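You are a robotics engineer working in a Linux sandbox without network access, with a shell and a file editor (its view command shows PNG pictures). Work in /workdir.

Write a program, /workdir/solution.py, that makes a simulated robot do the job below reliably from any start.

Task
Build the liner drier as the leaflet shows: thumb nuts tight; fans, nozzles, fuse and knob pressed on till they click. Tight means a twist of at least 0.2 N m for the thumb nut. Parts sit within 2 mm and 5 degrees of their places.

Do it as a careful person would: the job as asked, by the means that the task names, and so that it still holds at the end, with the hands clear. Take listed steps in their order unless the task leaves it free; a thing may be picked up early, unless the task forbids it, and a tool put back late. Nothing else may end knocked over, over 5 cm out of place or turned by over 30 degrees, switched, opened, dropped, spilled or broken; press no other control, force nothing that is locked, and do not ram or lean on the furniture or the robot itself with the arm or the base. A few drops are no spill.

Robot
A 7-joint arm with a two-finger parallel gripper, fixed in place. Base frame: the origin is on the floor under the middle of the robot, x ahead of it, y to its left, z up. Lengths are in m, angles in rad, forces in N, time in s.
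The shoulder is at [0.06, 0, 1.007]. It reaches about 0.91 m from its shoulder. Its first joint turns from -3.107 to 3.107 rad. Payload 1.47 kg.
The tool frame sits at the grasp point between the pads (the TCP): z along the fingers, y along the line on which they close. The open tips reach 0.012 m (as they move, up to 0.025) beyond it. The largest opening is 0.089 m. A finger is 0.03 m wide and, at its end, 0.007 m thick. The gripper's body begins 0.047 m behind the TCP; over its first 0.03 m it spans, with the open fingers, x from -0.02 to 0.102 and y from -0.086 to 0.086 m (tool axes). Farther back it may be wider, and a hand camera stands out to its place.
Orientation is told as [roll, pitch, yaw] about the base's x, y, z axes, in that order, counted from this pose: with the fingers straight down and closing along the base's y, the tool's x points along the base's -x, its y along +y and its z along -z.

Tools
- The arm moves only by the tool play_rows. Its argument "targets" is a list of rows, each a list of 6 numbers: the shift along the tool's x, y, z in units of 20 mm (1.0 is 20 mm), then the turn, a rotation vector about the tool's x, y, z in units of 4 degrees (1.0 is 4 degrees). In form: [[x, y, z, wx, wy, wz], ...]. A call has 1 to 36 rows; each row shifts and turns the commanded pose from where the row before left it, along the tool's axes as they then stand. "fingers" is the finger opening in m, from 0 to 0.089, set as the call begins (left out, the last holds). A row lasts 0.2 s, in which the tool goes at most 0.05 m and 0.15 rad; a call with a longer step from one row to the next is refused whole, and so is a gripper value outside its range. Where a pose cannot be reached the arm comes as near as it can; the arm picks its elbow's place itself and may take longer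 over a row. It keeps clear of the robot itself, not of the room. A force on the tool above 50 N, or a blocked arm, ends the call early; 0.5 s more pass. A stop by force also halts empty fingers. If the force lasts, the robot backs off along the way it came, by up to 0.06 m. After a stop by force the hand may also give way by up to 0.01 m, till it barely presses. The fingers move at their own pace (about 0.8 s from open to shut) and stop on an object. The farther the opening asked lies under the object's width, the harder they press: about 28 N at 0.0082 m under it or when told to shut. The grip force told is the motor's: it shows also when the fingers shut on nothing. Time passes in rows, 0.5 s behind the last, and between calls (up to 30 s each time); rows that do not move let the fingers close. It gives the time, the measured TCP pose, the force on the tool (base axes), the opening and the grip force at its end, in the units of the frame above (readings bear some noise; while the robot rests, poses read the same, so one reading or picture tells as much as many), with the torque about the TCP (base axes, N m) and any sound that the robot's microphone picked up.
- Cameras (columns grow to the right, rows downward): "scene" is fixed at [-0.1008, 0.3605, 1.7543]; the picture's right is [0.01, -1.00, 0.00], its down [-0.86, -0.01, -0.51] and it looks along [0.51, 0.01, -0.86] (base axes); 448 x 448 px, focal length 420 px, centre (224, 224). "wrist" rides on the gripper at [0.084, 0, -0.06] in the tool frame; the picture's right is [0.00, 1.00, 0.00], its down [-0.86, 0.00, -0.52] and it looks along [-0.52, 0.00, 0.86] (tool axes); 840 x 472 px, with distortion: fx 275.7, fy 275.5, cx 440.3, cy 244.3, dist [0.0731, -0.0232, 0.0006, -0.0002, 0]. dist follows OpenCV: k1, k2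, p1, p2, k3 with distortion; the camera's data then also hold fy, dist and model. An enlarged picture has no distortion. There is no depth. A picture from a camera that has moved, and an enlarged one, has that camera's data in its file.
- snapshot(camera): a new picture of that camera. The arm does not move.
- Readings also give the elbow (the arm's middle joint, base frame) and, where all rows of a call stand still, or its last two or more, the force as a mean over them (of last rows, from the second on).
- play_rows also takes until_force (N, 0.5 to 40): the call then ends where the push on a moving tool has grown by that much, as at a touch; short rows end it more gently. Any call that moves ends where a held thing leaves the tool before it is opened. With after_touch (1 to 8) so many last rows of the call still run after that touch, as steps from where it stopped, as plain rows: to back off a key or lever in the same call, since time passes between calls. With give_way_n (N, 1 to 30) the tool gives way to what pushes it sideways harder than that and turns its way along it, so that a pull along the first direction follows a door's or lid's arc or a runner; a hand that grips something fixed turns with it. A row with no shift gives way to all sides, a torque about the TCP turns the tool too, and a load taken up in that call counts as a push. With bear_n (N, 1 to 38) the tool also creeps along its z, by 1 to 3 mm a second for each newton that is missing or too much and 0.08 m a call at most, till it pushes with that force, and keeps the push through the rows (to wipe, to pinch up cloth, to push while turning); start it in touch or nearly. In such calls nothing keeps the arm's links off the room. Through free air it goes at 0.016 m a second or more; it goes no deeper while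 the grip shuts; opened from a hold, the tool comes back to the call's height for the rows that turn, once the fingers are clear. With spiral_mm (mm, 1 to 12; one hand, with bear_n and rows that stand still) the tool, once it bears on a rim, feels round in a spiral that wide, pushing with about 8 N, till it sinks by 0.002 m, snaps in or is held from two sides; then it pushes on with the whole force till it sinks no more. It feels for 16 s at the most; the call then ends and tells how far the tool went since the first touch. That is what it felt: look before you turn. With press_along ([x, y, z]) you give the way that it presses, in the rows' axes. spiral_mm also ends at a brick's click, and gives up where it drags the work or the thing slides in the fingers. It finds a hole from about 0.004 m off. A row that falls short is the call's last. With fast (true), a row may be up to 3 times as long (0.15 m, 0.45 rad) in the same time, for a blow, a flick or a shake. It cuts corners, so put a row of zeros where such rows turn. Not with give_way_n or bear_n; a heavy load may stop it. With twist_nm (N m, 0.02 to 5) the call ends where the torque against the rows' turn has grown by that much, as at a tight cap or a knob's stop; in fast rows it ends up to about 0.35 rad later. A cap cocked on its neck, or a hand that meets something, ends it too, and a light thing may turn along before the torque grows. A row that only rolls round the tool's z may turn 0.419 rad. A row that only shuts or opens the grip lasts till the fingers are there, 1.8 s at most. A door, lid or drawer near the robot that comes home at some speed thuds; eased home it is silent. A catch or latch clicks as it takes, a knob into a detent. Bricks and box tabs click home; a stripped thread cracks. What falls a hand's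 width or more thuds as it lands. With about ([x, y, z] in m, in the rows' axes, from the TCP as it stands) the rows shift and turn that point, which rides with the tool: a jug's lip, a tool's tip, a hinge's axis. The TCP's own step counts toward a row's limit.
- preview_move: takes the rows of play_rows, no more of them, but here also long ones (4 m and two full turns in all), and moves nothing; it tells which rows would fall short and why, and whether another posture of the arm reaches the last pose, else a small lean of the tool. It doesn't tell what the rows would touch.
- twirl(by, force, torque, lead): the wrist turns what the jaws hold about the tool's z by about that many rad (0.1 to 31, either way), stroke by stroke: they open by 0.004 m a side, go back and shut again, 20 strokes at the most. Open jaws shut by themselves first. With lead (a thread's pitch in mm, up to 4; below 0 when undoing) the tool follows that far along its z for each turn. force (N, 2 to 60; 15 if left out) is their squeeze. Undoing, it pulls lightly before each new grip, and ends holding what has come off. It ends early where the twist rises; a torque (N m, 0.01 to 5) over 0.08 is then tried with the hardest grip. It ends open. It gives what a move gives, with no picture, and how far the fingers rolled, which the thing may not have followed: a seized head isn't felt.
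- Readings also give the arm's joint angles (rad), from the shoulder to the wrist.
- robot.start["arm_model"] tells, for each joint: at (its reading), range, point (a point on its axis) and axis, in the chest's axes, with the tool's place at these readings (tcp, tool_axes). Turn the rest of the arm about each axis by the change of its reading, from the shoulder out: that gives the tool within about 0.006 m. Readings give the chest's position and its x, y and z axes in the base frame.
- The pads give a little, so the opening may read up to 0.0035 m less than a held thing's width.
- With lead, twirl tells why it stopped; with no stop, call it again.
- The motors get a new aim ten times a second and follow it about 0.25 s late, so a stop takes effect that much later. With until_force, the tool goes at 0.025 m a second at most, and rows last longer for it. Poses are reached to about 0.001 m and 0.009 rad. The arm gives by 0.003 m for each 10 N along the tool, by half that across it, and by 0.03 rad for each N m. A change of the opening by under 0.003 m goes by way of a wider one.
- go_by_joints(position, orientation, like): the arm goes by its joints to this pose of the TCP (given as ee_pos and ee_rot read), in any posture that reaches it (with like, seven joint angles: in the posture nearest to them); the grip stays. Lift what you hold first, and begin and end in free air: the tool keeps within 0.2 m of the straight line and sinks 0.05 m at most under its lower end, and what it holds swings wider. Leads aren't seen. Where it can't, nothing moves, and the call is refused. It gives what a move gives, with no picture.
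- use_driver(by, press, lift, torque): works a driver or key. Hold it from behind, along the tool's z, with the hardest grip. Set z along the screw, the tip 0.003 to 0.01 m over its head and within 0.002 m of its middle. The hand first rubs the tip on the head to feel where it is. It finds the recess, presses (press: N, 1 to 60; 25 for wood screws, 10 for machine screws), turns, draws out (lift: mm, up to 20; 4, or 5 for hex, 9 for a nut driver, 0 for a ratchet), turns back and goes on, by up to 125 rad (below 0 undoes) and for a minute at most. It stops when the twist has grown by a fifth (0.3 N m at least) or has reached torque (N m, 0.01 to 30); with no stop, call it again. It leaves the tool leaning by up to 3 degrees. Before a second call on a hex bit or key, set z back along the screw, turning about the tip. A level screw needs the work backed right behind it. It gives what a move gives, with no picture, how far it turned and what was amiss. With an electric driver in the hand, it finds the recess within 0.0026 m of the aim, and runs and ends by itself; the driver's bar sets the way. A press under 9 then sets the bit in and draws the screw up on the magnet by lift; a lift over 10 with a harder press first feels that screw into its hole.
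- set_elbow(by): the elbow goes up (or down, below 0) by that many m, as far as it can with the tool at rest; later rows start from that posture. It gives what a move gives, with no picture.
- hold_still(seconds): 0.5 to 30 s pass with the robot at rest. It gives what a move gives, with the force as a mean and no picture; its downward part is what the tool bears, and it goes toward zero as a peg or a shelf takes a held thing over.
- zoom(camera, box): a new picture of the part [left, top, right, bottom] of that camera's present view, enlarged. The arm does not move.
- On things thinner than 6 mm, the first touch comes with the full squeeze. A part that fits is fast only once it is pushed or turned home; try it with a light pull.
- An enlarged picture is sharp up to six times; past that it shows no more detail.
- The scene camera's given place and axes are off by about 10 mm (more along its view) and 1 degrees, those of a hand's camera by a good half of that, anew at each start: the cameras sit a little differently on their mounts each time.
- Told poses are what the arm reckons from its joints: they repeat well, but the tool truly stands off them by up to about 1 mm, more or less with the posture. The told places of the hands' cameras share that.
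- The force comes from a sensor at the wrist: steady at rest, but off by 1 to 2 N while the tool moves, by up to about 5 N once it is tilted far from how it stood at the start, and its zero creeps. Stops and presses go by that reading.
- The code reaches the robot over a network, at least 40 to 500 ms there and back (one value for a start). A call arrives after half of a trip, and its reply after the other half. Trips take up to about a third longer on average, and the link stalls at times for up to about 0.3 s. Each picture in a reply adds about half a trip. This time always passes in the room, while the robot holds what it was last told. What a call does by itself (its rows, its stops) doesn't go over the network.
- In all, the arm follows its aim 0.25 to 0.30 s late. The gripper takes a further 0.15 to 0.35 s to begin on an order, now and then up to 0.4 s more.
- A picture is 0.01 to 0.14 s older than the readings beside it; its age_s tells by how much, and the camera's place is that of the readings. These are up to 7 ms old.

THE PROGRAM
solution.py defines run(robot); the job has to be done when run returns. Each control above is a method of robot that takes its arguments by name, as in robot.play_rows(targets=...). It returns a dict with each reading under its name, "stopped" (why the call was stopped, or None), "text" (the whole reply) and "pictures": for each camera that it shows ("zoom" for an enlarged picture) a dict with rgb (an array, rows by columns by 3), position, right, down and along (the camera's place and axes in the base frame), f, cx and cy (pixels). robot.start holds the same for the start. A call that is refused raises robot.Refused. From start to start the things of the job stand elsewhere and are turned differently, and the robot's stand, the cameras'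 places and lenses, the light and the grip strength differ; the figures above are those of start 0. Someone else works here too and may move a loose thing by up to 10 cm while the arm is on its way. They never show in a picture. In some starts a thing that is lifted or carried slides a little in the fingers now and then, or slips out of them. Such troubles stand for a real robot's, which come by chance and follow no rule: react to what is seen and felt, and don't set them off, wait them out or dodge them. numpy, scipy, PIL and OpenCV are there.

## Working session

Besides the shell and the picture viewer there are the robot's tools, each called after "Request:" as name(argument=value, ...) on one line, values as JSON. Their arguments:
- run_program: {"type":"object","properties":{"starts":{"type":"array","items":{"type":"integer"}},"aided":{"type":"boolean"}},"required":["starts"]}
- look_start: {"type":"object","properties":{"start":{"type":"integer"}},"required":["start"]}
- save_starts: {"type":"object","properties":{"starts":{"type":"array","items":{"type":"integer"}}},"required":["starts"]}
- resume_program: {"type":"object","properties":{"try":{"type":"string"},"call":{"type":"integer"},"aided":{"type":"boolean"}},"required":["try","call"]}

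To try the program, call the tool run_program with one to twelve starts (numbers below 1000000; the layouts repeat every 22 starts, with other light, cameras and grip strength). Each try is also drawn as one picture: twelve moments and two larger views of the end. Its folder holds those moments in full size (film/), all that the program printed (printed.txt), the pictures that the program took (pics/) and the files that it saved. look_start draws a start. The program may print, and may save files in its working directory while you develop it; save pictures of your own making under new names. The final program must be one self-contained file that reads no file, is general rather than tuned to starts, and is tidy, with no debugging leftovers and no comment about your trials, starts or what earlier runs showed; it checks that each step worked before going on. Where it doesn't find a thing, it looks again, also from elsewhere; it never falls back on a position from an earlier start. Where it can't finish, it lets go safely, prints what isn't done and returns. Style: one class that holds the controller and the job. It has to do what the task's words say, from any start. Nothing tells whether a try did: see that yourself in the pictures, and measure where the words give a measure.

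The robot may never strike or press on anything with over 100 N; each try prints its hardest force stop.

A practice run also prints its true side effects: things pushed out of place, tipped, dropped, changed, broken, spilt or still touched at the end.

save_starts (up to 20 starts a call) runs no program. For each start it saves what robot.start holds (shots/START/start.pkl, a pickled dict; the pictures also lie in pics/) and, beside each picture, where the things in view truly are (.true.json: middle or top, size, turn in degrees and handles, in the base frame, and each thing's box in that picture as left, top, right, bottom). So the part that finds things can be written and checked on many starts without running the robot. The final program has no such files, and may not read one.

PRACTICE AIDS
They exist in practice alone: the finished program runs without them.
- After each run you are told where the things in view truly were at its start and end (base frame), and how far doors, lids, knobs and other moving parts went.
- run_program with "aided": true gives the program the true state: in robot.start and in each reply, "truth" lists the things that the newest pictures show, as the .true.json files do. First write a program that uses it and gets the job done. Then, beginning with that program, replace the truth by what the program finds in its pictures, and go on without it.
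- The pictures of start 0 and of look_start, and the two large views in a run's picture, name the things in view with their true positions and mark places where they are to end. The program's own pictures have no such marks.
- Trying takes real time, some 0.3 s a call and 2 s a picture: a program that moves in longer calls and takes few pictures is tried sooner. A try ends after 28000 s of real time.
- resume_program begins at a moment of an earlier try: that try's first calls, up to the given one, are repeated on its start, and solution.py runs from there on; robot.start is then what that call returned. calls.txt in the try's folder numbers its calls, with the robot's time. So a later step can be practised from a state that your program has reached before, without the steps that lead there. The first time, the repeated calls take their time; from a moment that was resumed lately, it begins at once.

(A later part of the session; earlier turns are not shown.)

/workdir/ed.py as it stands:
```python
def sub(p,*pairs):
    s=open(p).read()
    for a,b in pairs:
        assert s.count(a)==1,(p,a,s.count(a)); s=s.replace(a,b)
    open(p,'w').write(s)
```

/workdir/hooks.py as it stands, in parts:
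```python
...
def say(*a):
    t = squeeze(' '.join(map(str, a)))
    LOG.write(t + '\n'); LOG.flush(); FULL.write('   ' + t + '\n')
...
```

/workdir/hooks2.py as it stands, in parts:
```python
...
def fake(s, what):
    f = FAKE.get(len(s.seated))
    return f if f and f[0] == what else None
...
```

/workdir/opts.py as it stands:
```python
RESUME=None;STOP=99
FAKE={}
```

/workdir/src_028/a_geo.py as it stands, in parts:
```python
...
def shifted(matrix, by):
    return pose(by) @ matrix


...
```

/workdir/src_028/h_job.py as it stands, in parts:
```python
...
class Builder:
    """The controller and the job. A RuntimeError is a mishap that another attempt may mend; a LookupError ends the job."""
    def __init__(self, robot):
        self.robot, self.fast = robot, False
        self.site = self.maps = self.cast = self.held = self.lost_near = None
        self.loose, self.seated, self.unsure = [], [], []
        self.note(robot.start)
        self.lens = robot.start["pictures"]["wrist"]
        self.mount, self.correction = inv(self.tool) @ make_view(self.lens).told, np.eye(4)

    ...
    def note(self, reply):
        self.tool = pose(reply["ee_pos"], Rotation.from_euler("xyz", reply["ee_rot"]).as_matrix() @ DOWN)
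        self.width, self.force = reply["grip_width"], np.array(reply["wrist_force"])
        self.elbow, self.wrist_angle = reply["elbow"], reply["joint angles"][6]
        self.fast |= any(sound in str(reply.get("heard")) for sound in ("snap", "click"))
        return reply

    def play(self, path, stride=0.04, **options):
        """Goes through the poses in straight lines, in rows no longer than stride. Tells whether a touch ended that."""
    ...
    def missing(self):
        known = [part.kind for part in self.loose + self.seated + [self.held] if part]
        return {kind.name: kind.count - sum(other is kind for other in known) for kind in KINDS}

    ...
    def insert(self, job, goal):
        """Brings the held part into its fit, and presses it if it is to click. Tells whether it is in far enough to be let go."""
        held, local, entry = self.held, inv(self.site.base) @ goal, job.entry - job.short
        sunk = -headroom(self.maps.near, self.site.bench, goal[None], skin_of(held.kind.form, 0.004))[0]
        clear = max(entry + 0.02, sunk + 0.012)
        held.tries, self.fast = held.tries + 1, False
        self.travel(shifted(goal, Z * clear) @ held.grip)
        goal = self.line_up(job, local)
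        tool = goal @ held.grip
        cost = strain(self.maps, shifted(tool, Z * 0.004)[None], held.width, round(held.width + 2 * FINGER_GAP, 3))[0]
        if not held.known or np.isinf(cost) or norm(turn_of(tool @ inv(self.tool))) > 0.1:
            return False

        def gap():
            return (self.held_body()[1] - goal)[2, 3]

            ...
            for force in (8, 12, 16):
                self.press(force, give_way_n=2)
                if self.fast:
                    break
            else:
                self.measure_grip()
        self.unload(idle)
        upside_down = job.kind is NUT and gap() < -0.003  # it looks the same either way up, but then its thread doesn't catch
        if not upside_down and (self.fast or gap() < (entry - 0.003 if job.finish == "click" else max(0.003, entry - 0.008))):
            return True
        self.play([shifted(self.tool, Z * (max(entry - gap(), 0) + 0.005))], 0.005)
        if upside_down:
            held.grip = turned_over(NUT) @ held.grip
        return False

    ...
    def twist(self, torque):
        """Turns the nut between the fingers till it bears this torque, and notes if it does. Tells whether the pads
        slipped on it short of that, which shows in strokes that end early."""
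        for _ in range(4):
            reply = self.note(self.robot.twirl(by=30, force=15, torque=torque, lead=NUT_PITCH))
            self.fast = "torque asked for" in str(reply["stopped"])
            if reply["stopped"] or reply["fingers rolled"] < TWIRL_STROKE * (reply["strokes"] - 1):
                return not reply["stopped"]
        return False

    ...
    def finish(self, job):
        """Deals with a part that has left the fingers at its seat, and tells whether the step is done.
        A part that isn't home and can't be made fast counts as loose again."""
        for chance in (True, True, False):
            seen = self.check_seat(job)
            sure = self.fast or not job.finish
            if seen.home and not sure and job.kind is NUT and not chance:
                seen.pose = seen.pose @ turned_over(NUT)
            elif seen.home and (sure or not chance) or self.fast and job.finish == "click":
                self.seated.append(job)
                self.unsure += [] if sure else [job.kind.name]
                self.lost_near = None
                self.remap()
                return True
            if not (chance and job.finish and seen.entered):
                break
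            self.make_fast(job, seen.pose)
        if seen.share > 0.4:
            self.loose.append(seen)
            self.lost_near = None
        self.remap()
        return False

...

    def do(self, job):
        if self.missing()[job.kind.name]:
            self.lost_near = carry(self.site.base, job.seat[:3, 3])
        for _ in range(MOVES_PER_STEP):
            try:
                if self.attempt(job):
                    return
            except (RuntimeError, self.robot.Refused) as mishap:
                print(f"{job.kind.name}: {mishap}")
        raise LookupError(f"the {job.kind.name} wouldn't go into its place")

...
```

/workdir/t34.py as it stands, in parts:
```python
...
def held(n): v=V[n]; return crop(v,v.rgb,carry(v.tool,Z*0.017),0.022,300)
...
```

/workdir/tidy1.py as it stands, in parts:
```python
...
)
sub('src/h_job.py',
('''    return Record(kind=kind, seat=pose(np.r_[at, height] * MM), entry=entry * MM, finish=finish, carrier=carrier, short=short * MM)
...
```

```bash
cd /workdir; sed -n 70,120p hooks.py; cat hooks2.py | cut -c1-220; grep -n "=== step" runs/028_start60/log.txt; ./R 028_start47 1 1 1 >/dev/null; grep -l "too hard" runs/*/full.txt
```

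```text
    return b, st['i']
def _do_before(self, job):
    i = [j is job for j in STEPS].index(True)
    if i >= STOP: raise SystemExit_()
    freeze(self, i); say('=== step', i, job.kind.name, 'call', self.robot.n, 'cpu %.0f' % time.process_time())
class SystemExit_(BaseException): pass
wrap_method('do', _do_before)
def run(robot):
    robot = Proxy(robot)
    try:
        if RESUME:
            b, i = thaw(robot, RESUME)
            b.survey = lambda: None
            do = b.do; b.do = lambda j: None if any(j is k for k in STEPS[:i]) else do(j)
            b.build()
        else:
            Builder(robot).build()
    except SystemExit_:
        pass
    say('end cpu %.0f' % time.process_time())
wrap_method('calibrate', None, lambda s, r, c, *a: say('cal', rel(np.eye(4), r.error), 'views', r.views, 'base', mm(r.base[:3, 3]), r.base[2, :2] * 1000))
wrap_method('survey', None, lambda s, r, c: say('parts', [(p.kind.name[:4], round(float(p.share), 2)) for p in s.loose]))
wrap_method('plan', None, lambda s, p, c, job: say('plan none') if not p else say('plan %.2f' % p.cost, 'final' * p.final, 'loose' * p.loose, 'grip', mm(p.grip[:3, 3]).round(), np.degrees(turn_of(p.grip @ pose(axes=OUTWA
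def _loc(s, r, c, part, views):
    say('locate' if r else 'MOVED', 'share %.2f' % best_fit.share, rel(c, part.pose), 'tilt %.1f' % np.degrees(angle_between(part.pose[:3, 2], Z)))
    overlay(s, views[-1], [(part.kind.form, part.pose)], 'loc')
wrap_method('locate', lambda s, part, views: part.pose, _loc)
_look = Builder.look
def _lk(s, pts):
    s.last_view = _look(s, pts); return s.last_view
Builder.look = _lk
def _mg(s, r, c, *a):
    d, t = mm((r.pose - inv(c))[:3, 3]).round(1), np.degrees(turn_of(r.pose @ c)).round(1)
    say('SLID' if np.abs(d).max() > 2.5 or np.abs(t).max() > 4 or r.share < 0.4 else 'grip', 'share %.2f' % r.share, d, t)
    overlay(s, s.last_view, [(s.held.kind.form, s.tool @ r.pose)], 'grip')
wrap_method('measure_grip', lambda s, *a: s.held.grip, _mg)
def _mb(s, r, c, views, b):
    say('base', rel(c, r))
wrap_method('measure_base', lambda s, v, b: s.site.base, _mb)
wrap_method('line_up', None, lambda s, r, c, job, local: say('seat', rel(s.site.base @ local, r), 'tool at seat', mm((r @ s.held.grip)[:3, 3])))
def _ins(s, r, c, job, views, g):
    say('inspect', 'HOME' if r.home else 'NOT', job.kind.name[:4], 'share %.2f' % r.share, rel(s.site.base @ job.seat, r.pose) if not r.home else mm((inv(s.site.base @ job.seat) @ r.pose)[:3, 3]).round(1), 'tilt %.1f' % 
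    overlay(s, views[-1], [(job.kind.form, r.pose)], 'insp')
wrap_method('inspect', None, _ins)
wrap_method('insert', None, lambda s, r, c, *a: None if r else say('INSERT FAILED at call', s.robot.n))
wrap_method('put_down', None, lambda s, r, c, *a: say('put down', s.robot.n))
wrap_method('shove', None, lambda s, r, c, *a: say('shoved', s.robot.n))
wrap_method('scan', None, lambda s, r, c, *a: say('scan', s.robot.n))
def _rv(s, r, c, *a):
    gone = [p.kind.name for p in c if not any(p is q for q in s.loose)]; new = [(p.kind.name, round(float(p.share), 2), mm(p.pose[:3, 3]).round().tolist(), round(np.degrees(angle_between(p.pose[:3, 2], Z)))) for p in s.l
    if c and (gone or new or not s.all_found()):
        say('review', s.robot.n, 'gone', gone, 'new', new, 'missing', [k for k, v in s.missing().items() if v])
        overlay(s, a[0][-1], s.bodies(), 'rev')
wrap_method('review', lambda s, *a: list(s.loose), _rv)
wrap_method('make_fast', lambda s, *a: say('MAKE FAST', s.robot.n))
_fit0 = fit
def fit(form, *a, **k):
    r = _fit0(form, *a, **k)
    if form is BASE: fit.base_share = r.share
    return r
def _mb2(s, r, c, *a):
    if fit.base_share < 0.5: say('LOW base share %.2f' % fit.base_share)
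wrap_method('measure_base', None, _mb2)
wrap_method('refind_base', lambda s: say('REFIND BASE', s.robot.n))
# ---- fault injection: FAKE = {step: ('drop', fraction) | ('nopress',) | ('halfscrew',)}
def fake(s, what):
    f = FAKE.get(len(s.seated))
    return f if f and f[0] == what else None
_travel = Builder.travel
def _tv(s, goal, opening=None):
    f = s.held and fake(s, 'drop')
    if f:
        del FAKE[len(s.seated)]
        path = route(s.maps, s.tool, within_reach(goal), s.load_points())
        s.play(path[:max(int(len(path) * f[1]), 1)])
        if len(f) > 2: s.play([shifted(s.tool, np.array(f[2]))])
        say('FAKE DROP at', mm(s.held_body()[1][:3, 3]), 'base frame', mm(carry(inv(s.site.base), s.held_body()[1][:3, 3])))
        s.set_fingers(s.width + 0.02); s.set_fingers(0); s.check_hold()
    return _travel(s, goal, opening)
Builder.travel = _tv
_press = Builder.press
def _pr(s, force, **k):
    if s.held and fake(s, 'nopress'): return say('FAKE no press')
    return _press(s, force, **k)
Builder.press = _pr
_screw = Builder.screw
def _sc(s):
    if fake(s, 'halfscrew'):
        del FAKE[len(s.seated)]; say('FAKE half screw')
        s.note(s.robot.twirl(by=12, force=15, torque=0.3, lead=NUT_PITCH)); s.fast = False
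        return
    return _screw(s)
Builder.screw = _sc
_bf0 = best_fit
def best_fit(*a, **k):
    r = _bf0(*a, **k); best_fit.share = r.share
    return r
_fa0 = find_astray
def find_astray(site, kind, *a):
    r = _fa0(site, kind, *a)
    say('ASTRAY', kind.name, r and ('%.2f' % r.share, mm(carry(inv(site.base), r.pose[:3, 3])).round().tolist(), round(np.degrees(angle_between(r.pose[:3, 2], Z)))))
    return r
4:=== step 0 motor call 28 cpu 19
15:=== step 1 motor call 53 cpu 23
26:=== step 2 fan call 79 cpu 27
38:=== step 3 fan call 106 cpu 29
50:=== step 4 duct call 132 cpu 31
60:=== step 5 duct call 155 cpu 34
70:=== step 6 clamp bar call 178 cpu 36
93:=== step 7 thumb nut call 230 cpu 63
111:=== step 8 thumb nut call 268 cpu 65
131:=== step 9 knob call 317 cpu 70
171:=== step 10 fuse call 408 cpu 94
183:=== step 11 filter call 436 cpu 97
200:=== step 12 heater barrel call 475 cpu 102
217:=== step 13 heater barrel call 513 cpu 108
227:=== step 14 nozzle call 534 cpu 111
239:=== step 15 nozzle call 561 cpu 114
runs/028_start60/full.txt
```

```bash
cd /workdir && ./R 028_start60 250 268 60; ./R 028_start60 317 394 100 | cut -c1-170
```

```text
#250 play_ bear_n=8 spiral_mm=3 n8 p[519.7 343.7 830. ] F[0.8 1.1 0.2] w26.0 G27 mF[-1.51, -0.83, 5.1] |row 8: sank t457.2
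#251 play_ fingers=0.035 n1 p[519.7 343.7 829.9] F[-0.2 0.3 -0.4] w35.2 G0 t458.5
#252 play_ n1 p[519. 342.5 833.8] F[0.1 0.5 -0.4] w35.2 G0 t459.3
#253 play_ n1 p[519.2 342.3 832.4] F[0.2 -0.1 -0.3] w35.2 G0 t460.1
#254 play_ n1 p[518.1 342. 832.6] F[0.2 0.1 -0.8] w35.2 G0 t461.1
#255 twirl by=30 force=15 torque=0.3 lead=1 n0 p[519.7 342.9 829.6] F[-0.1 0.4 -0.4] w39.6 G0 mF[-0.08, 0.29, -0.43] ||{'fingers rolled': 19.199, 'strokes': 7} t526.2
#256 twirl by=30 force=15 torque=0.3 lead=1 n0 p[520.3 343.2 828.3] F[-0.3 0.4 -0.3] w40.4 G0 mF[-0.06, 0.56, -0.26] ||{'fingers rolled': 15.708, 'strokes': 6} t588.0
#257 twirl by=30 force=15 torque=0.3 lead=1 n0 p[519.5 342.9 827.2] F[-0.3 0.3 -0.5] w40.4 G0 mF[-0.47, 0.17, -0.26] |it turns too hard, or the strokes slip, at about 0.2
#258 play_ n4 p[520. 341.6 877. ] F[-0.2 0.4 -0.6] w40.4 G0 t617.0
#259 play_ n7 p[519.7 341.6 877.5] F[-0.6 -0.2 -0.2] w40.4 G0 t619.0
   base [-0.39 -0.01 0.14] [-0. 0.1 0.2]
   inspect HOME thum share 0.47 [-0.5 -0.1 -0.4] tilt 0.8
   MAKE FAST 261
#262 play_ fingers=0.035 n16 p[519.9 343.2 856.1] F[-0.5 0.2 -0.1] w34.4 G0 t623.6
#263 play_ until_force=4 n8 p[519.5 343.5 825.9] F[-0.2 0.6 -0.2] w34.4 G0 t625.9
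#264 twirl by=30 force=15 torque=0.3 lead=1 n0 p[519.4 343.4 826.9] F[-0.7 0.3 0. ] w39.6 G0 mF[-0.5, 0.09, -0.04] |the twist at the wrist rose to the torque asked for|{'
#265 play_ n4 p[519.2 343. 876.6] F[-0.6 0. -0.5] w39.6 G0 t640.0
#266 play_ n1 p[519.5 343.3 877. ] F[-0.2 0.2 -0.2] w39.6 G0 t640.8
   base [-0.36 -0.42 -0.09] [-0. 0.1 0.1]
   inspect HOME thum share 0.44 [0.1 -0.1 0.3] tilt 2.3
   === step 8 thumb nut call 268 cpu 65
   plan 1.34 grip [3. 0. 30.] [0. -15. 0.] r0.77 lean 14
#318 play_ fingers=0.035 n14 p[710.2 11.1 884.3] F[-0.2 0.2 0.3] w34.4 G0 t913.5
   locate share 0.71 [-0.82 0.2 0. ] [-0. -0. 0.] tilt 0.0
#321 play_ n3 p[711.1 12.1 824.7] F[-0.5 -0.2 0.1] w34.4 G0 t915.5
   locate share 0.74 [-0.12 -0.06 0.01] [-0. -0. 0.] tilt 0.0
#323 play_ until_force=5 n10 p[709.6 12.5 777.5] F[-0.1 0.2 0.1] w34.4 G0 t918.5
#324 play_ until_force=5 n4 p[710.7 12.8 774.5] F[-0.1 0. 0.1] w34.4 G0 t919.9
#325 play_ fingers=0 n1 p[710.7 12.8 774.7] F[0.1 -0.3 0.4] w26.8 G28 t921.3
#326 play_ n4 p[709.5 12.4 824. ] F[-0.2 -0.1 -0.6] w26.8 G28 t922.8
   grip share 0.65 [0.3 -0.1 -1.1] [-0.2 0.1 0. ]
#328 play_ n15 p[532.7 241.4 899.4] F[-0.6 1.6 0.1] w0.0 G20 mF |row 13: the held thing left the tool|{'heard': 'thud'} t927.1
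   !! knob: the part has slipped out of the fingers
#329 play_ fingers=0.089 n10 p[462.6 204.3 989.5] F[-0.5 0.1 0.2] w88.8 G0 t930.8
#331 play_ fingers=0.089 n8 p[563.3 260.8 985.5] F[0.1 -0.4 -0.1] w88.8 G0 t933.3
   review 332 gone [] new [('knob', 0.55, [627.0, 160.0, 753.0], 90)] missing []
   plan 0.78 loose grip [22. 0. 6.] [0. 90. 0.] r0.59 lean 0
#333 play_ fingers=0.035 n16 p[623.4 163.8 885.9] F[0.2 -0.2 0.3] w35.2 G0 t942.6
   locate share 0.54 [-0.12 -0.42 1.03] [-0.4 0.1 -0. ] tilt 90.0
#336 play_ n3 p[622.1 165. 827.2] F[-0.2 -0.1 0. ] w35.2 G0 t944.7
   locate share 0.59 [-0. -0.15 0.3 ] [-0.9 0.2 0. ] tilt 90.0
#338 play_ until_force=5 n10 p[621.8 163.9 778.2] F[0. 0. 0.] w35.2 G0 t947.7
#339 play_ until_force=5 n4 p[621.2 165.7 775.3] F[-0.2 -0.1 0. ] w35.2 G0 t949.2
#340 play_ fingers=0 n1 p[621.2 165.7 775.2] F[-0.2 -0.1 -0.2] w26.8 G28 t950.6
#341 play_ n4 p[622. 165.6 825.8] F[-0.1 -0.1 -0.1] w26.8 G28 t952.2
   grip share 0.47 [-0.6 0.1 -1.5] [0. 0.2 -0.3]
#343 play_ n36 p[298.6 396. 811.2] F[0. -0.1 0.2] w26.8 G28 t961.5
   grip share 0.47 [-0.7 0.1 0.1] [0.1 -1.7 0. ]
#345 play_ until_force=4 n7 p[298.9 394.8 785.6] F[0. 0. 0.1] w26.8 G28 t964.6
#346 play_ until_force=3 n6 p[298.7 395.2 782.5] F[0.2 0.2 0.3] w26.8 G28 mF |row 5: touch t966.3
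#347 play_ fingers=0.0358 n1 p[298.7 395.2 782.5] F[0.3 0.3 0. ] w35.6 G0 t967.5
#348 play_ n4 p[299.4 394.5 832.1] F[0. 0. 0.] w35.6 G0 t969.0
   put down 348
   plan 3.56 loose grip [-18. 0. 16.] [0. -80. 0.] r0.46 lean 9
#349 play_ fingers=0.035 n33 p[323.3 380.5 887.8] F[-0.2 0. -0.3] w35.6 G0 t978.4
   locate share 0.64 [0.43 -3.4 -0.89] [0.9 0.7 0. ] tilt 89.3
#352 play_ n3 p[314.9 390.8 828.6] F[0.3 -0.2 -0.1] w35.6 G0 t980.5
   locate share 0.76 [-0.26 -0.02 -0.49] [-0.2 -0.7 -0. ] tilt 90.0
#354 play_ until_force=5 n10 p[309.3 392.5 783.7] F[0. -0.2 0. ] w35.6 G0 t983.5
#355 play_ until_force=5 n5 p[307.9 393.8 779.4] F[0. -0.1 -0.2] w35.6 G0 t985.1
#356 play_ fingers=0 n1 p[307.5 394.9 779.3] F[0. 0. 0.] w26.4 G28 t986.5
#357 play_ n4 p[307. 393.7 829.4] F[0.1 -0.1 -0.2] w26.0 G28 t988.0
   grip share 0.68 [0.2 -0.7 -0.9] [0.1 -0.2 0.4]
#359 play_ n19 p[295.3 405.2 809.7] F[0.5 -1.5 0.3] w26.0 G28 t993.8
   grip share 0.73 [0.2 0.7 1.6] [-1.5 0.4 0.8]
#361 play_ until_force=4 n7 p[294. 405. 784.3] F[0.4 -1.2 -0.2] w26.0 G28 t996.8
#362 play_ until_force=3 n5 p[294. 406.4 780.3] F[-0.1 -1.7 -0.2] w26.0 G29 t998.5
#363 play_ fingers=0.035 n1 p[294.2 406.4 780.3] F[0.2 -1.8 0.1] w35.2 G0 t999.9
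#364 play_ n4 p[274.6 439. 811.9] F[0. -1.4 -0.4] w35.2 G0 t1001.4
   put down 364
   plan 0.43 final grip [-9. 0. 26.] [0. 0. 0.] r0.45 lean 0
#365 play_ fingers=0.035 n31 p[296.5 386.6 884.8] F[0. 0. 0.] w35.2 G0 t1009.0
   review 366 gone ['knob'] new [('knob', 0.67, [297.0, 402.0, 748.0], 0)] missing []
   plan 0.43 final grip [-9. 0. 26.] [0. 0. 0.] r0.46 lean 0
#367 play_ fingers=0.035 n6 p[292.7 394.8 884.6] F[-0.3 -0.8 0.1] w35.2 G0 t1011.9
   locate share 0.78 [-0.04 0.27 0.01] [-0. 0. 0.] tilt 0.0
#370 play_ n3 p[291.5 394.9 824. ] F[0.2 -0.2 -0.2] w35.2 G0 t1013.9
   locate share 0.75 [-0.16 -0.14 0.01] [0. -0. 0.] tilt 0.0
#372 play_ until_force=5 n10 p[291.8 394.7 778.7] F[0.3 0. -0.1] w35.2 G0 t1017.0
#373 play_ until_force=5 n5 p[291.6 394.9 774. ] F[-0.1 -0.3 0.4] w35.2 G0 t1018.6
#374 play_ fingers=0 n1 p[291.7 394.9 774.2] F[0. 0. 0.3] w26.0 G28 t1019.9
#375 play_ n4 p[292.2 394.8 823.5] F[-0.2 0.3 0. ] w26.0 G27 t1021.4
   SLID share 0.65 [-0.3 0.3 -5.4] [-0.1 -0.1 0. ]
#377 play_ n9 p[297.3 389.6 807.5] F[0.2 -0.3 -0.4] w26.0 G28 t1025.2
   grip share 0.68 [0.1 0.1 0. ] [0.1 0.2 -0. ]
#379 play_ until_force=4 n7 p[297.4 390. 782.7] F[0.4 -0.4 0.2] w26.0 G28 t1028.3
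#380 play_ until_force=3 n6 p[298.2 389.7 776.6] F[0.2 -0.4 -0.2] w26.0 G28 t1030.2
#381 play_ fingers=0.035 n1 p[298. 389.5 776.4] F[-0.1 -0.2 -0.1] w35.2 G0 t1031.4
#382 play_ n4 p[305. 400.4 824.8] F[0.3 -0.2 -0.1] w35.2 G0 t1032.9
   put down 382
   plan 0.43 final grip [-9. 0. 26.] [0. 0. 0.] r0.45 lean 0
#383 play_ fingers=0.035 n8 p[297.4 386. 884. ] F[-0.1 0.2 0. ] w35.2 G0 t1035.7
   locate share 0.75 [-0.82 -0.03 0.02] [-0. 0. -0.] tilt 0.0
#386 play_ n3 p[296.7 386.6 824.8] F[-0.1 -0.2 0.4] w35.2 G0 t1037.7
   locate share 0.73 [-0.13 0.24 0.01] [0. -0. 0.] tilt 0.0
#388 play_ until_force=5 n10 p[296.4 385.5 777.9] F[-0.1 0. 0.5] w35.2 G0 t1040.7
#389 play_ until_force=5 n4 p[296.2 385.9 774.6] F[0. -0.3 0.1] w35.2 G0 t1042.2
#390 play_ fingers=0 n1 p[296.1 385.9 774.6] F[0.1 -0.2 0.3] w26.4 G28 t1043.4
#391 play_ n4 p[296.5 385.8 824.8] F[-0.5 -0.1 0.2] w26.4 G28 t1044.8
   grip share 0.65 [0. 0.7 -0.3] [0.4 0.1 -0. ]
#393 play_ n14 p[514.9 253.4 845.4] F[-0.2 -0.3 0.7] w26.4 G28 t1049.5
   grip share 0.70 [-0.2 -0.3 -0. ] [-0.7 0. 0. ]
   base [-0.28 -1.08 -0.31] [0.1 0.1 0. ]
   seat [-1.1 0.13 -0.46] [0.1 -0.1 0. ] tool at seat [514.53 253.32 811.77]
```

```bash
cd /workdir && python3 - <<'EOF'
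from ed import sub
sub('src/h_job.py',
('''        self.robot, self.fast = robot, False
''','''        self.robot, self.fast, self.sprung = robot, False, False
'''),
('''        self.fast |= any(sound in str(reply.get("heard")) for sound in ("snap", "click"))
''','''        snap, pop = (str(reply.get("heard")).rfind(sound) for sound in ("snap", "pop"))
        if snap != pop:  # a part snaps as it clicks home and pops as it springs loose; then it has to come off to click anew
            self.fast, self.sprung = snap > pop, pop > snap
'''),
('''        held.tries, self.fast = held.tries + 1, False
''','''        held.tries, self.fast, self.sprung = held.tries + 1, False, False
'''),
('''        if not upside_down and (self.fast or gap() < (entry - 0.003 if job.finish == "click" else max(0.003, entry - 0.008))):
            return True
''','''        entered = self.fast or gap() < (entry - 0.003 if job.finish == "click" else max(0.003, entry - 0.008))
        if entered and not upside_down and not self.sprung:
            return True
'''),
('''                return not reply["stopped"]
''','''                return not reply["stopped"] or "slip" in reply["stopped"]
'''),
('''        slipped on it short of that, which shows in strokes that end early."""''','''        slipped on it short of that, which may show only in strokes that end early."""'''),
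('''            sure = self.fast or not job.finish
            if seen.home and not sure and job.kind is NUT and not chance:
''','''            sure = self.fast or not job.finish
            if self.sprung and job.finish == "click":
                break
            if seen.home and not sure and job.kind is NUT and not chance:
'''),
('''    def do(self, job):
        if self.missing()''','''    def do(self, job):
        self.fast = self.sprung = False
        if self.missing()'''),
)
EOF
cat >> hooks2.py <<'EOF'
_lg = Builder.let_go
def _lgo(s):
    f = fake(s, 'pop')
    if f and s.fast:
        del FAKE[len(s.seated)]; say('FAKE pop: pull till it pops, press back')
        t0 = s.tool
        for i in range(12):
            s.play([shifted(s.tool, Z * 0.001)])
            if s.sprung: break
        say('sprung', s.sprung); s.fast, s.sprung = False, True
        s.play([shifted(t0, Z * 0.003)], 0.001)
    return _lg(s)
Builder.let_go = _lgo
EOF
echo "RESUME='/workdir/runs/028_start60/state09.pkl';STOP=12
FAKE={10:('pop',)}" > opts.py; ./build.sh dev; awk 'length>130' src/*.py
```

```text
2002 solution.py
```

Request:
resume_program(try="028_start60", call=317)

```text
start 60: the program ran to its end; ended at 1084 s after 73 calls; force stops 0; side effects: none; picture: runs/031_start60/film.png
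truly, at the start (base frame, m): liner drier base middle [0.537, 0.325, 0.775], turned -45.0 degrees; fan motor middle [0.434, 0.16, 0.765], turned 165.0 degrees; air duct middle [0.34, 0.295, 0.773], turned 41.0 degrees; heater barrel middle [0.372, 0.491, 0.766], turned 128.0 degrees; fan motor middle [0.729, 0.308, 0.765], turned -50.0 degrees; air duct middle [0.742, 0.166, 0.781], turned 169.0 degrees; heater barrel middle [0.577, 0.051, 0.763], turned -164.0 degrees; clamp bar middle [0.843, -0.064, 0.749], turned -72.0 degrees; air filter middle [0.224, 0.472, 0.754], turned -45.0 degrees; fan middle [0.587, 0.467, 0.748], turned -40.0 degrees; nozzle middle [0.388, 0.634, 0.782], turned -5.0 degrees; thumb nut middle [0.719, 0.394, 0.746], turned 74.0 degrees; fan middle [0.496, 0.132, 0.748], turned 119.0 degrees; nozzle middle [0.901, 0.057, 0.779], turned 50.0 degrees; thumb nut middle [0.736, -0.129, 0.746], turned 119.0 degrees; timer knob middle [0.718, 0.013, 0.756], turned -67.0 degrees
truly, at the end (base frame, m): liner drier base middle [0.537, 0.325, 0.775], turned -45.0 degrees; air duct middle [0.467, 0.395, 0.818], turned 31.0 degrees; heater barrel middle [0.372, 0.491, 0.766], turned 128.0 degrees; fan motor middle [0.608, 0.254, 0.792], turned -75.0 degrees; air duct middle [0.608, 0.254, 0.818], turned 173.0 degrees; heater barrel middle [0.577, 0.051, 0.763], turned -164.0 degrees; clamp bar middle [0.537, 0.325, 0.793], turned 135.0 degrees; air filter middle [0.224, 0.472, 0.754], turned -45.0 degrees; fan middle [0.608, 0.254, 0.813], turned 89.0 degrees; nozzle middle [0.388, 0.634, 0.782], turned -5.0 degrees; thumb nut middle [0.556, 0.307, 0.804], turned 32.0 degrees; fan middle [0.466, 0.396, 0.813], turned 151.0 degrees; nozzle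 middle [0.901, 0.057, 0.779], turned 50.0 degrees; thumb nut middle [0.519, 0.343, 0.804], turned 139.0 degrees; timer knob middle [0.637, 0.2, 0.753], turned 86.0 degrees; fuse carrier middle [0.504, 0.562, 0.755], turned 136.0 degrees
knob: the part has slipped out of the fingers
Stopped: the knob can't be reached.
Not in place: knob, fuse, filter, heater barrel, heater barrel, nozzle, nozzle.
```

```bash
cd /workdir; cat runs/031_start60/log.txt | cut -c1-220; ls runs/031_start60 runs/031_start60/pics | head -80; cat src/g_plan.py
```

```text
=== step 9 knob call 317 cpu 1
plan 0.43 final grip [-9. 0. 26.] [0. 0. 0.] r0.65 lean 0
locate share 0.71 [-0.89 0.11 0. ] [-0. -0. 0.] tilt 0.0
locate share 0.73 [-0.14 -0.05 0.02] [-0. -0. 0.] tilt 0.0
grip share 0.66 [0. -0.1 -0.5] [-0.1 0.2 -0. ]
#328 play_ n15 p[528.5 246.5 896.9] F[-1. 1.5 0.6] w0.0 G23 mF |row 13: the held thing left the tool
!! knob: the part has slipped out of the fingers
base [1.5 -0.89 -0.02] [0. 0.1 -0.2]
LOW base share 0.47
inspect NOT knob share 0.00 [1.37 -0.96 -0.15] [0.7 1.8 -0.2] tilt 1.7
base [0.4 -0.11 0.15] [0.2 0.2 0. ]
inspect NOT knob share 0.00 [-0.69 -0.55 4.42] [1.9 -15.4 0.1] tilt 15.7
review 340 gone [] new [] missing ['knob']
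review 342 gone [] new [] missing ['knob']
ASTRAY knob None
ASTRAY knob None
scan 366
review 366 gone [] new [('knob', 0.5, [618.0, 170.0, 758.0], 133)] missing []
plan none
locate share 0.40 [1.06 -1.1 0.32] [0.6 -0.7 0. ] tilt 133.1
shoved 373
review 377 gone [] new [('knob', 0.44, [632.0, 184.0, 759.0], 124)] missing []
plan none
locate share 0.54 [-0.09 0.48 0.34] [-1.1 -2.5 -0. ] tilt 126.8
shoved 384
review 388 gone [] new [('knob', 0.55, [647.0, 198.0, 753.0], 90)] missing []
plan none
!! Stopped: the knob can't be reached.
!! Not in place: knob, fuse, filter, heater barrel, heater barrel, nozzle, nozzle.
end cpu 58
runs/031_start60:
calls.txt
film
film.png
full.txt
log.txt
o0320_loc.jpg
o0322_loc.jpg
o0327_grip.jpg
o0330_insp.jpg
o0336_insp.jpg
o0340_rev.jpg
o0342_rev.jpg
o0366_rev.jpg
o0369_loc.jpg
o0377_rev.jpg
o0380_loc.jpg
o0388_rev.jpg
pics
printed.txt
solution.py
state09.pkl

runs/031_start60/pics:
360_zoom.json
360_zoom.png
362_zoom.json
362_zoom.png
363_zoom.json
363_zoom.png
365_zoom.json
365_zoom.png
370_zoom.json
370_zoom.png
372_zoom.json
372_zoom.png
373_zoom.json
373_zoom.png
375_zoom.json
375_zoom.png
376_zoom.json
376_zoom.png
378_zoom.json
378_zoom.png
379_zoom.json
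379_zoom.png
381_zoom.json
381_zoom.png
383_zoom.json
383_zoom.png
386_zoom.json
386_zoom.png
388_zoom.json
388_zoom.png
390_zoom.json
390_zoom.png
392_zoom.json
392_zoom.png
394_zoom.json
394_zoom.png
396_zoom.json
396_zoom.png
399_zoom.json
399_zoom.png
401_zoom.json
401_zoom.png
403_zoom.json
403_zoom.png
405_zoom.json
405_zoom.png
407_zoom.json
407_zoom.png
409_zoom.json
409_zoom.png
411_zoom.json
411_zoom.png
413_zoom.json
413_zoom.png
414_zoom.json
414_zoom.png
# ---------------------------------------------------------------- planning grips and paths

def band(width, low, high, half_length=0.0, frame=np.eye(4)):
    """Two faces (mm) that the fingers may close on along the frame's y; on a round part they are mere lines."""
    xs = ticks(-half_length, half_length, 3)
    face = np.array([(x, width / 2, z) for x in xs for z in np.arange(low + 0.25, high, 0.5)])
    across = np.arange(0, max(half_length - 5, 16), 3 if half_length < 20 else 8)
    heights = np.arange(low - 1.5, high + 6, 1 if high - low < 13 else 3)
    tips = np.array([(x, 0, z) for x in np.r_[-across[:0:-1], across] for z in heights])
    return Record(width=width * MM, faces=carry(frame, np.array([face, face * [1, -1, 1]]) * MM), tips=carry(frame, tips * MM),
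                  axes=frame[:3, :3], share=0.5 / min(len(xs), 4), enough=min(high - low, 18))


BANDS = {"motor": [band(28, 0, 37)], "fan": [band(42, 0, 11)], "duct": [band(54, 24, 66)], "clamp bar": [band(21.7, 0, 8.65, 71)],
         "thumb nut": [band(26, 0, 12)], "knob": [band(26, 0, 12)], "fuse": [band(18, 16, 29)],
         "heater barrel": [band(54, 9, 36)], "nozzle": [band(54, 9, 24)],
         "filter": [band(12, 18, 42, 35), band(70, 12, 42, 4.5, pose(axes=turn(Z * np.pi / 2))),
                    band(42, 0, 12, 35, inv(FILTER_FLAT))]}
FINGER_GAP, HOVER, STEEPEST, CAMERA = 0.0045, 0.05, rad(66), np.array([0.084, 0, -0.06])


@lru_cache(maxsize=None)
def hand_points(width, opening):
    """Points on the finger tips, on the rest of the fingers and on the hand, as they shut from opening to width."""
    opened = finger_blocks(opening)
    return skin(opened[:2] + finger_blocks(width)[:2], 0.006), skin(opened[2:], 0.008), skin(hand_blocks(opening), 0.014)


def grips(kind, faces, axes):
    """The sound ways to close on a band with the tool's axes so: tool poses in the part's frame, their costs and
    the opening that they need."""
    across, along, depth = np.moveaxis((faces.faces - faces.tips[:, None, None]) @ axes * [1, 1, -1] / MM, -1, 0)
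    touch = np.clip(depth / 3, 0, 1) * np.clip((15 - np.abs(across)) / 3, 0, 1) * (depth < 32) + 1e-9
    extent = touch.sum(axis=2).min(axis=1) * faces.share
    aside, middle = (np.average(value, axis=2, weights=touch).mean(axis=1) for value in (across, along))
    origins = faces.tips + np.outer(middle * MM, axes[:, 1]) - axes[:, 2] * tip_reach(faces.width)
    costs = 2 * (1 - np.minimum(extent / faces.enough, 1)) ** 2 + 0.3 * (aside / 15) ** 2
    costs += 0.3 * (1 - np.minimum((depth * touch).max(axis=(1, 2)) / 26, 1))
    costs += 0 if kind.round else 20 * np.abs(faces.tips[:, 0])
    origins, costs = origins[extent > 3], costs[extent > 3]
    points = (skin_of(kind.form, 0.005) - origins[:, None]) @ axes
    between = (np.abs(points[..., 0]) < 0.018) & (points[..., 2] < tip_reach(faces.width) + 0.002)
    needed = 2 * (np.abs(points[..., 1]) * between).max(axis=1)
    opening = round(max(np.median(needed) if len(needed) else 0, faces.width) + 2 * FINGER_GAP, 3)
    sound = (needed < opening - FINGER_GAP) & (opening < 0.089)
    for solid in hand_blocks(faces.width):
        sound &= ~np.all((points > solid.low - 0.007) & (points < solid.high + 0.007), axis=2).any(axis=1)
    return np.array([pose(origin, axes) for origin in origins[sound]]), costs[sound], opening


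def turned_over(kind):
    return pose(Z * kind.form.high[2], OUTWARD)


def alike(kind, place, either_way=True):
    """All the poses in which the part would lie just the same, or those that leave the same side up."""
    if kind.round:
        place = place @ pose(axes=turn(Z * np.arctan2(place[2, 1], place[2, 0])))
    spins = [pose(axes=turn(Z * angle)) for angle in rad(np.arange(0, 360, 10 if kind.round else 180))]
    flips = [np.eye(4), turned_over(kind)][:1 + (kind.two_sided and either_way and kind is not NUT)]
    return np.array([place @ flip @ spin for flip in flips for spin in spins])


def obstacles(site, bodies, ground=None):
    """The height map of the site (or this one) with these bodies on it, bare and widened by four margins."""
    heights = raised(site.fixed if ground is None else ground, site.bench, bodies)
    snug, near = widened(heights, 0.002), widened(heights, 0.006)
    roomy = widened(near, 0.008)
    return Record(bench=site.bench, bare=heights, snug=snug, near=near, roomy=roomy, wide=widened(widened(roomy, 0.016), 0.016))


def lean_cost(fingers, steepest=STEEPEST):
    lean = angle_between(fingers, -Z)
    return np.where(lean < steepest, 0.5 * lean + lean ** 2, np.inf)


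def arm_room(maps, arm):
    """How far the forearm, which widens along the wrist's axis, stays over the map in each of these postures."""
    links = np.stack([arm.elbow + (arm.wrist - arm.elbow) * share + arm.hinge * side * min(share, 0.6)
                      for share in (0, 0.3, 0.5, 0.7, 0.85, 1) for side in (-0.14, 0, 0.14)], axis=1)
    return (links[..., 2] - maps.wide[cells_of(maps.bench, links)]).min(axis=1) - 0.075


def arm_strain(maps, tools):
    """How awkward each of the tool poses is for the arm; infinite where it can't be taken."""
    arm = posture(tools)
    able = (arm_room(maps, arm) > 0) & (arm.spare > 0.004) & (arm.span > 0.25) & (np.abs(arm.roll) < ROLL_LIMIT)
    able &= (arm.twist < 1.3) & (arm.bend > 0.15) & (norm(tools[:, :2, 3] - SHOULDER[:2], axis=1) > 0.2)
    cost = 0.02 * arm.roll ** 2 + 0.3 * arm.twist ** 2 + np.maximum(0.5 - arm.bend, 0) + 15 * np.maximum(0.03 - arm.spare, 0)
    return np.where(able, cost, np.inf)


def strain(maps, tools, width, opening):
    """How hard it is to bring the hand to each of the tool poses and take it away again; infinite where it can't be done."""
    tips, fingers, hand = hand_points(width, opening)
    sight = ticks(CAMERA - Z * HOVER, Z * 0.015, 0.008)[:-3]

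    def over(heights, points, least, penalty=np.inf, back=0.0):
        return lambda stack: np.where(headroom(heights, maps.bench, stack, points - Z * back) > least, 0, penalty)

    cost = np.zeros(len(tools))
    for test in (over(maps.snug, tips, 0.0013), lambda stack: arm_strain(maps, stack), over(maps.near, hand, 0.005),
                 over(maps.snug, fingers, 0.003), over(maps.snug, tips, 0.0013, back=0.02),
                 over(maps.near, hand, 0.005, back=HOVER),
                 lambda stack: 0.3 * (arm_strain(maps, pose(Z * HOVER) @ stack) + arm_strain(maps, stack @ pose(-Z * HOVER))),
                 over(maps.near, tips, 0.0013, 0.3), over(maps.near, fingers, 0.003, 0.3), over(maps.roomy, hand, 0.012, 0.4),
                 over(maps.bare, sight, 0, 0.4)):
        left = np.flatnonzero(np.isfinite(cost))
        for first in range(0, len(left), 400):
            cost[left[first:first + 400]] += test(tools[left[first:first + 400]])
    return cost


def goal_costs(goals, fingers):
    """What each goal costs by itself and by the lean of the fingers, which are given in the part's frame."""
    fingers = goals.poses[:, :3, :3] @ fingers
    return goals.costs + lean_cost(fingers, goals.steepest) + 2 * angle_between(fingers, -Z) * goals.final


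def best_goals(maps, goals, poses, width):
    """The cost and pose of the best goal for each of these grips, which all have the same axes."""
    costs = goal_costs(goals, poses[0, :3, 2])
    order = np.argsort(costs)[:max(min(np.isfinite(costs).sum(), 150), 1)]
    tools = (goals.poses[order, None] @ poses).reshape(-1, 4, 4)
    table = costs[order, None] + strain(maps, tools, width, round(width + 2 * FINGER_GAP, 3)).reshape(len(order), -1)
    return table.min(axis=0), goals.poses[order[table.argmin(axis=0)]]


def best_transfer(maps, kind, place, goals, loose):
    """The cheapest way to take a part from its place to one of the goals, or None. A loose grip may close on the
    part askew, and leaves it lying less exactly."""
    starts, options, best = alike(kind, place), [], Record(cost=np.inf)
    skews = product((0, -12, 12, -24, 24), (0,) if kind.round else (0, -15, 15, -30, 30)) if loose else [(0, 0)]
    for faces, (tip, twist), pitch in product(BANDS[kind.name], skews, rad(np.arange(-180, 180, 10 if loose else 5))):
        axes = faces.axes @ turn(Z * rad(twist)) @ turn(X * rad(tip)) @ turn(Y * pitch) @ OUTWARD
        start_costs = lean_cost(starts[:, :3, :3] @ axes[:, 2]) + (abs(tip) + abs(twist)) / 20
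        options.append((start_costs, goal_costs(goals, axes[:, 2]).min(), faces, axes))
    for start_costs, least, faces, axes in sorted(options, key=lambda option: option[0].min() + option[1]):
        able = start_costs + least < best.cost
        poses, costs, opening = grips(kind, faces, axes) if able.any() else ([], None, None)
        if len(poses):
            picks = strain(maps, (starts[able, None] @ poses).reshape(-1, 4, 4), faces.width, opening).reshape(able.sum(), -1)
            picks += start_costs[able, None] + costs
            order = np.argsort(picks.min(axis=0))
            for batch in np.array_split(order, len(order) // 12 + 1):
                if picks[:, batch[0]].min() + least < best.cost:
                    totals = best_goals(maps, goals, poses[batch], faces.width)[0] + picks[:, batch].min(axis=0)
                    i = totals.argmin()
                    if totals[i] < best.cost:
                        best = Record(cost=totals[i], grip=poses[batch[i]], width=faces.width, opening=opening,
                                      start=starts[able][picks[:, batch[i]].argmin()], final=goals.final, loose=loose)
    return best if np.isfinite(best.cost) else None


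def free_spots(site, maps, count):
    """Points on level stretches of the bench with room round them, well within the arm's reach."""
    x, y = np.meshgrid(*[corner + np.arange(size) * CELL for corner, size in zip(MAP_CORNER, MAP_SIZE)], indexing="ij")
    points = carry(site.bench, np.dstack([x, y, site.bare_floor - site.bench[2, 3]]))
    level = widened(site.bare_floor, 0.036) + widened(-site.bare_floor, 0.036) < 0.001
    room = ndimage.distance_transform_edt((maps.bare < site.bare_floor + 0.002) & (site.bare_floor > BENCH_TOP - 0.01)) * CELL
    radius = norm(points[..., :2] - SHOULDER[:2], axis=-1)
    score = np.where(level & (y < 0.15) & (room > 0.04), np.minimum(room, 0.11), -1)
    score -= 0.4 * np.maximum(np.abs(radius - 0.5) - 0.1, 0)
    spots = []
    while len(spots) < count and score.max() > 0:
        spots.append(points[np.unravel_index(score.argmax(), score.shape)])
        score[norm(points - spots[-1], axis=-1) < 0.08] = -1
    return spots


def spot_goals(site, maps, kind, spots, attitudes):
    """Goals at these spots, for a part that is put down in one of the attitudes at any yaw. A part on its side is
    best left with its axis across the arm's line, and one that is to stand is best not let go aslant."""
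    poses, costs = [pose(Z * 9)], [np.inf]
    for attitude in attitudes:
        points = (skin_of(kind.form, 0.008) - kind.form.middle) @ attitude.T
        lying = abs(attitude[2, 2]) < 0.7
        for spot, yaw in product(spots, rad(np.arange(0, 360, 15))):
            spin, outward = turn(Z * (yaw + bearing(spot))), heading(bearing(spot))
            if np.all(maps.near[cells_of(site.bench, points @ spin.T + spot)] < spot[2] + 0.001):
                axes = spin @ attitude
                poses.append(pose(spot - Z * points[:, 2].min() - axes @ kind.form.middle, axes))
                costs.append(2 * (axes[:, 2] @ outward) ** 2 if lying else 3 * norm(axes[:2, 2]))
    return Record(poses=np.array(poses), costs=np.array(costs), steepest=STEEPEST, final=False)


def stages(site, maps, kind, place, seat):
    """The sets of goals for a part, the best first, each with whether a loose grip will do: its seat; upright at a
    free spot; the same, though let go aslant; on its side across the arm's line; and, for one that is upside down,
    tipped so far that it settles on its side, or as it lies now."""
    yield Record(poses=alike(kind, seat, False), costs=0.0, steepest=rad(4 if kind is NUT else 22), final=True), False
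    spots = free_spots(site, maps, 3)
    yield spot_goals(site, maps, kind, spots, [np.eye(3)]), False
    slants = [turn(axis * rad(angle)) for axis in (X, Y) for angle in (-30, -15, 15, 30) if kind.form.high[2] < 0.02]
    yield spot_goals(site, maps, kind, spots, [np.eye(3)] + slants), True
    spins = [turn(Z * spin) for spin in rad(np.arange(0, 360, 10 if kind.round else 180))]
    if kind is not BAR:
        sides = [squared(kind, pose(axes=turn(X * np.pi / 2) @ spin))[:3, :3] for spin in spins]
        yield spot_goals(site, maps, kind, spots, sides), True
    if place[2, 2] < -0.7:
        yield spot_goals(site, maps, kind, spots, [turn(X * rad(103)) @ spin for spin in spins]), True
        yield spot_goals(site, maps, kind, spots, [OUTWARD]), True


def shoves(site, maps, kind, place):
    """The straight pushes that the part has room for: where each meets it, its way and length, and where it should
    leave the part."""
    points = skin_of(kind.form, 0.003)
    cloud, centre = carry(place, points), carry(place, kind.form.middle)
    ground = max(site.bare_floor[cells_of(site.bench, cloud)].max(), cloud[:, 2].min())
    spread = np.var(cloud[:, :2], axis=0).sum()
    for way, offset in product(heading(rad(np.arange(0, 360, 20))), (0, -0.03, 0.03, -0.055, 0.055)):
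        along, aside = (cloud - centre) @ way, (cloud - centre) @ np.cross(Z, way) - offset
        left, right = (along[np.abs(aside - side) < 0.002].min(initial=1) for side in (-0.004, 0.004))
        if max(left, right) == 1 or abs(left - right) > 0.006:
            continue
        contact, moved = centre + way * (left + right) / 2 + np.cross(Z, way) * offset, place
        contact[2] = cloud[norm((cloud - contact)[:, :2], axis=1) < 0.006, 2].max()
        for count in range(1, 21):
            middle = carry(moved, kind.form.middle)
            lever = np.cross(Z, contact + way * 0.005 * (count - 1) - middle)
            shift = np.linalg.solve(np.eye(3) + np.outer(lever, lever) / spread, way * 0.005)
            moved = pose(middle + shift, turn(Z * (lever @ shift) / spread)) @ pose(-middle) @ moved
            under = maps.bare[cells_of(site.bench, carry(moved, points))]
            if under.max() > ground + 0.002 or under.min() < BENCH_TOP - 0.01:
                break
            if count in (3, 5, 8, 13, 20):
                end = squared(kind, moved)
                drop = carry(end, points)[:, 2].min() - site.bare_floor[cells_of(site.bench, middle)]
                yield Record(contact=contact, way=way, length=0.005 * count, end=shifted(end, -Z * drop))


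def best_shove(site, maps, kind, place):
    """For a part that can't be gripped where it lies: the two ends of a push with shut fingers that should mend that, or None."""
    plain = [(faces.width, grips(kind, faces, faces.axes @ turn(Y * pitch) @ OUTWARD)) for faces in BANDS[kind.name]
             for pitch in rad([0, -12, 12, 180])]
    plain = [(width, poses[np.argsort(costs)[::3]], opening) for width, (poses, costs, opening) in plain if len(poses)]

    def hardship(shove):
        starts = alike(kind, shove.end)[::3 if kind.round else 1]
        costs = np.concatenate([strain(maps, tools, width, opening) + lean_cost(tools[:, :3, 2])
                                for width, poses, opening in plain for tools in [(starts[:, None] @ poses).reshape(-1, 4, 4)]])
        return min(costs.min(), 4) - 0.3 * np.log1p(np.isfinite(costs).sum()) + 3 * norm((shove.end[:3, 3] - SHOULDER)[:2])

    crowded, tips = obstacles(site, [(kind.form, place)], maps.bare), hand_points(0, 0)[0]
    for shove in sorted(shoves(site, maps, kind, place), key=hardship):
        options = []
        for lean, roll, back in product(rad(np.arange(0, 46, 7.5)), rad(np.arange(-150, 151, 15)), (0.006, 0.014)):
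            axes = tool_from([bearing(shove.contact), 1, 0, 0, -lean, roll])[:3, :3]
            toes = tips @ axes.T
            toes = toes[toes[:, 2] < toes[:, 2].min() + 0.003]
            toe = toes[toes @ shove.way > (toes @ shove.way).max() - 0.003].mean(axis=0) * [1, 1, 0] + Z * toes[:, 2].min()
            lengths = np.linspace(-back, shove.length, 6)
            options.append([pose(shove.contact - toe + shove.way * length, axes) for length in lengths])
        options = np.array(options)
        depth = headroom(maps.snug, site.bench, options.reshape(-1, 4, 4), tips).reshape(len(options), -1).min(axis=1) - 0.002
        options[..., 2, 3] -= np.minimum(depth, 0.012)[:, None]
        options = options[depth > 0.0035]
        if len(options):
            costs = strain(maps, options.reshape(-1, 4, 4), 0, 0).reshape(len(options), -1).max(axis=1)
            costs += strain(crowded, options[:, 0], 0, 0) + lean_cost(options[:, 0, :3, 2])
            if np.isfinite(costs.min()):
                return Record(start=options[costs.argmin(), 0], end=options[costs.argmin(), -1], way=shove.way)
    return None


def route(maps, start, goal, points):
    """Tool poses that lead from one pose to another, with the points that the tool carries well over everything."""
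    first, change = arm_terms(start), arm_terms(goal) - arm_terms(start)
    change[0] = wrap(change[0])
    length = norm([change[0] * max(first[1], first[1] + change[1]), change[1], change[2]])
    angle = abs(change[0] + change[5]) + norm(change[3:5])
    terms = first + np.outer(ticks(0, 1, 1 / (1 + max(length / 0.04, angle / 0.12))), change)
    heights = np.maximum(maps.wide, BENCH_TOP + 0.075)
    for _ in range(3):
        path = np.array([within_reach(tool_from(row)) for row in terms])
        room = np.minimum(headroom(heights, maps.bench, path, points) - 0.02, arm_room(maps, posture(path)))
        needed = np.maximum(ndimage.maximum_filter1d(terms[:, 2] - room, 3), terms[:, 2])
        terms[:, 2] = np.minimum(np.maximum.accumulate(needed), np.maximum.accumulate(needed[::-1])[::-1])
    path = [within_reach(tool_from(row)) for row in terms]
    return [path[0], *path, path[-1], goal]
```

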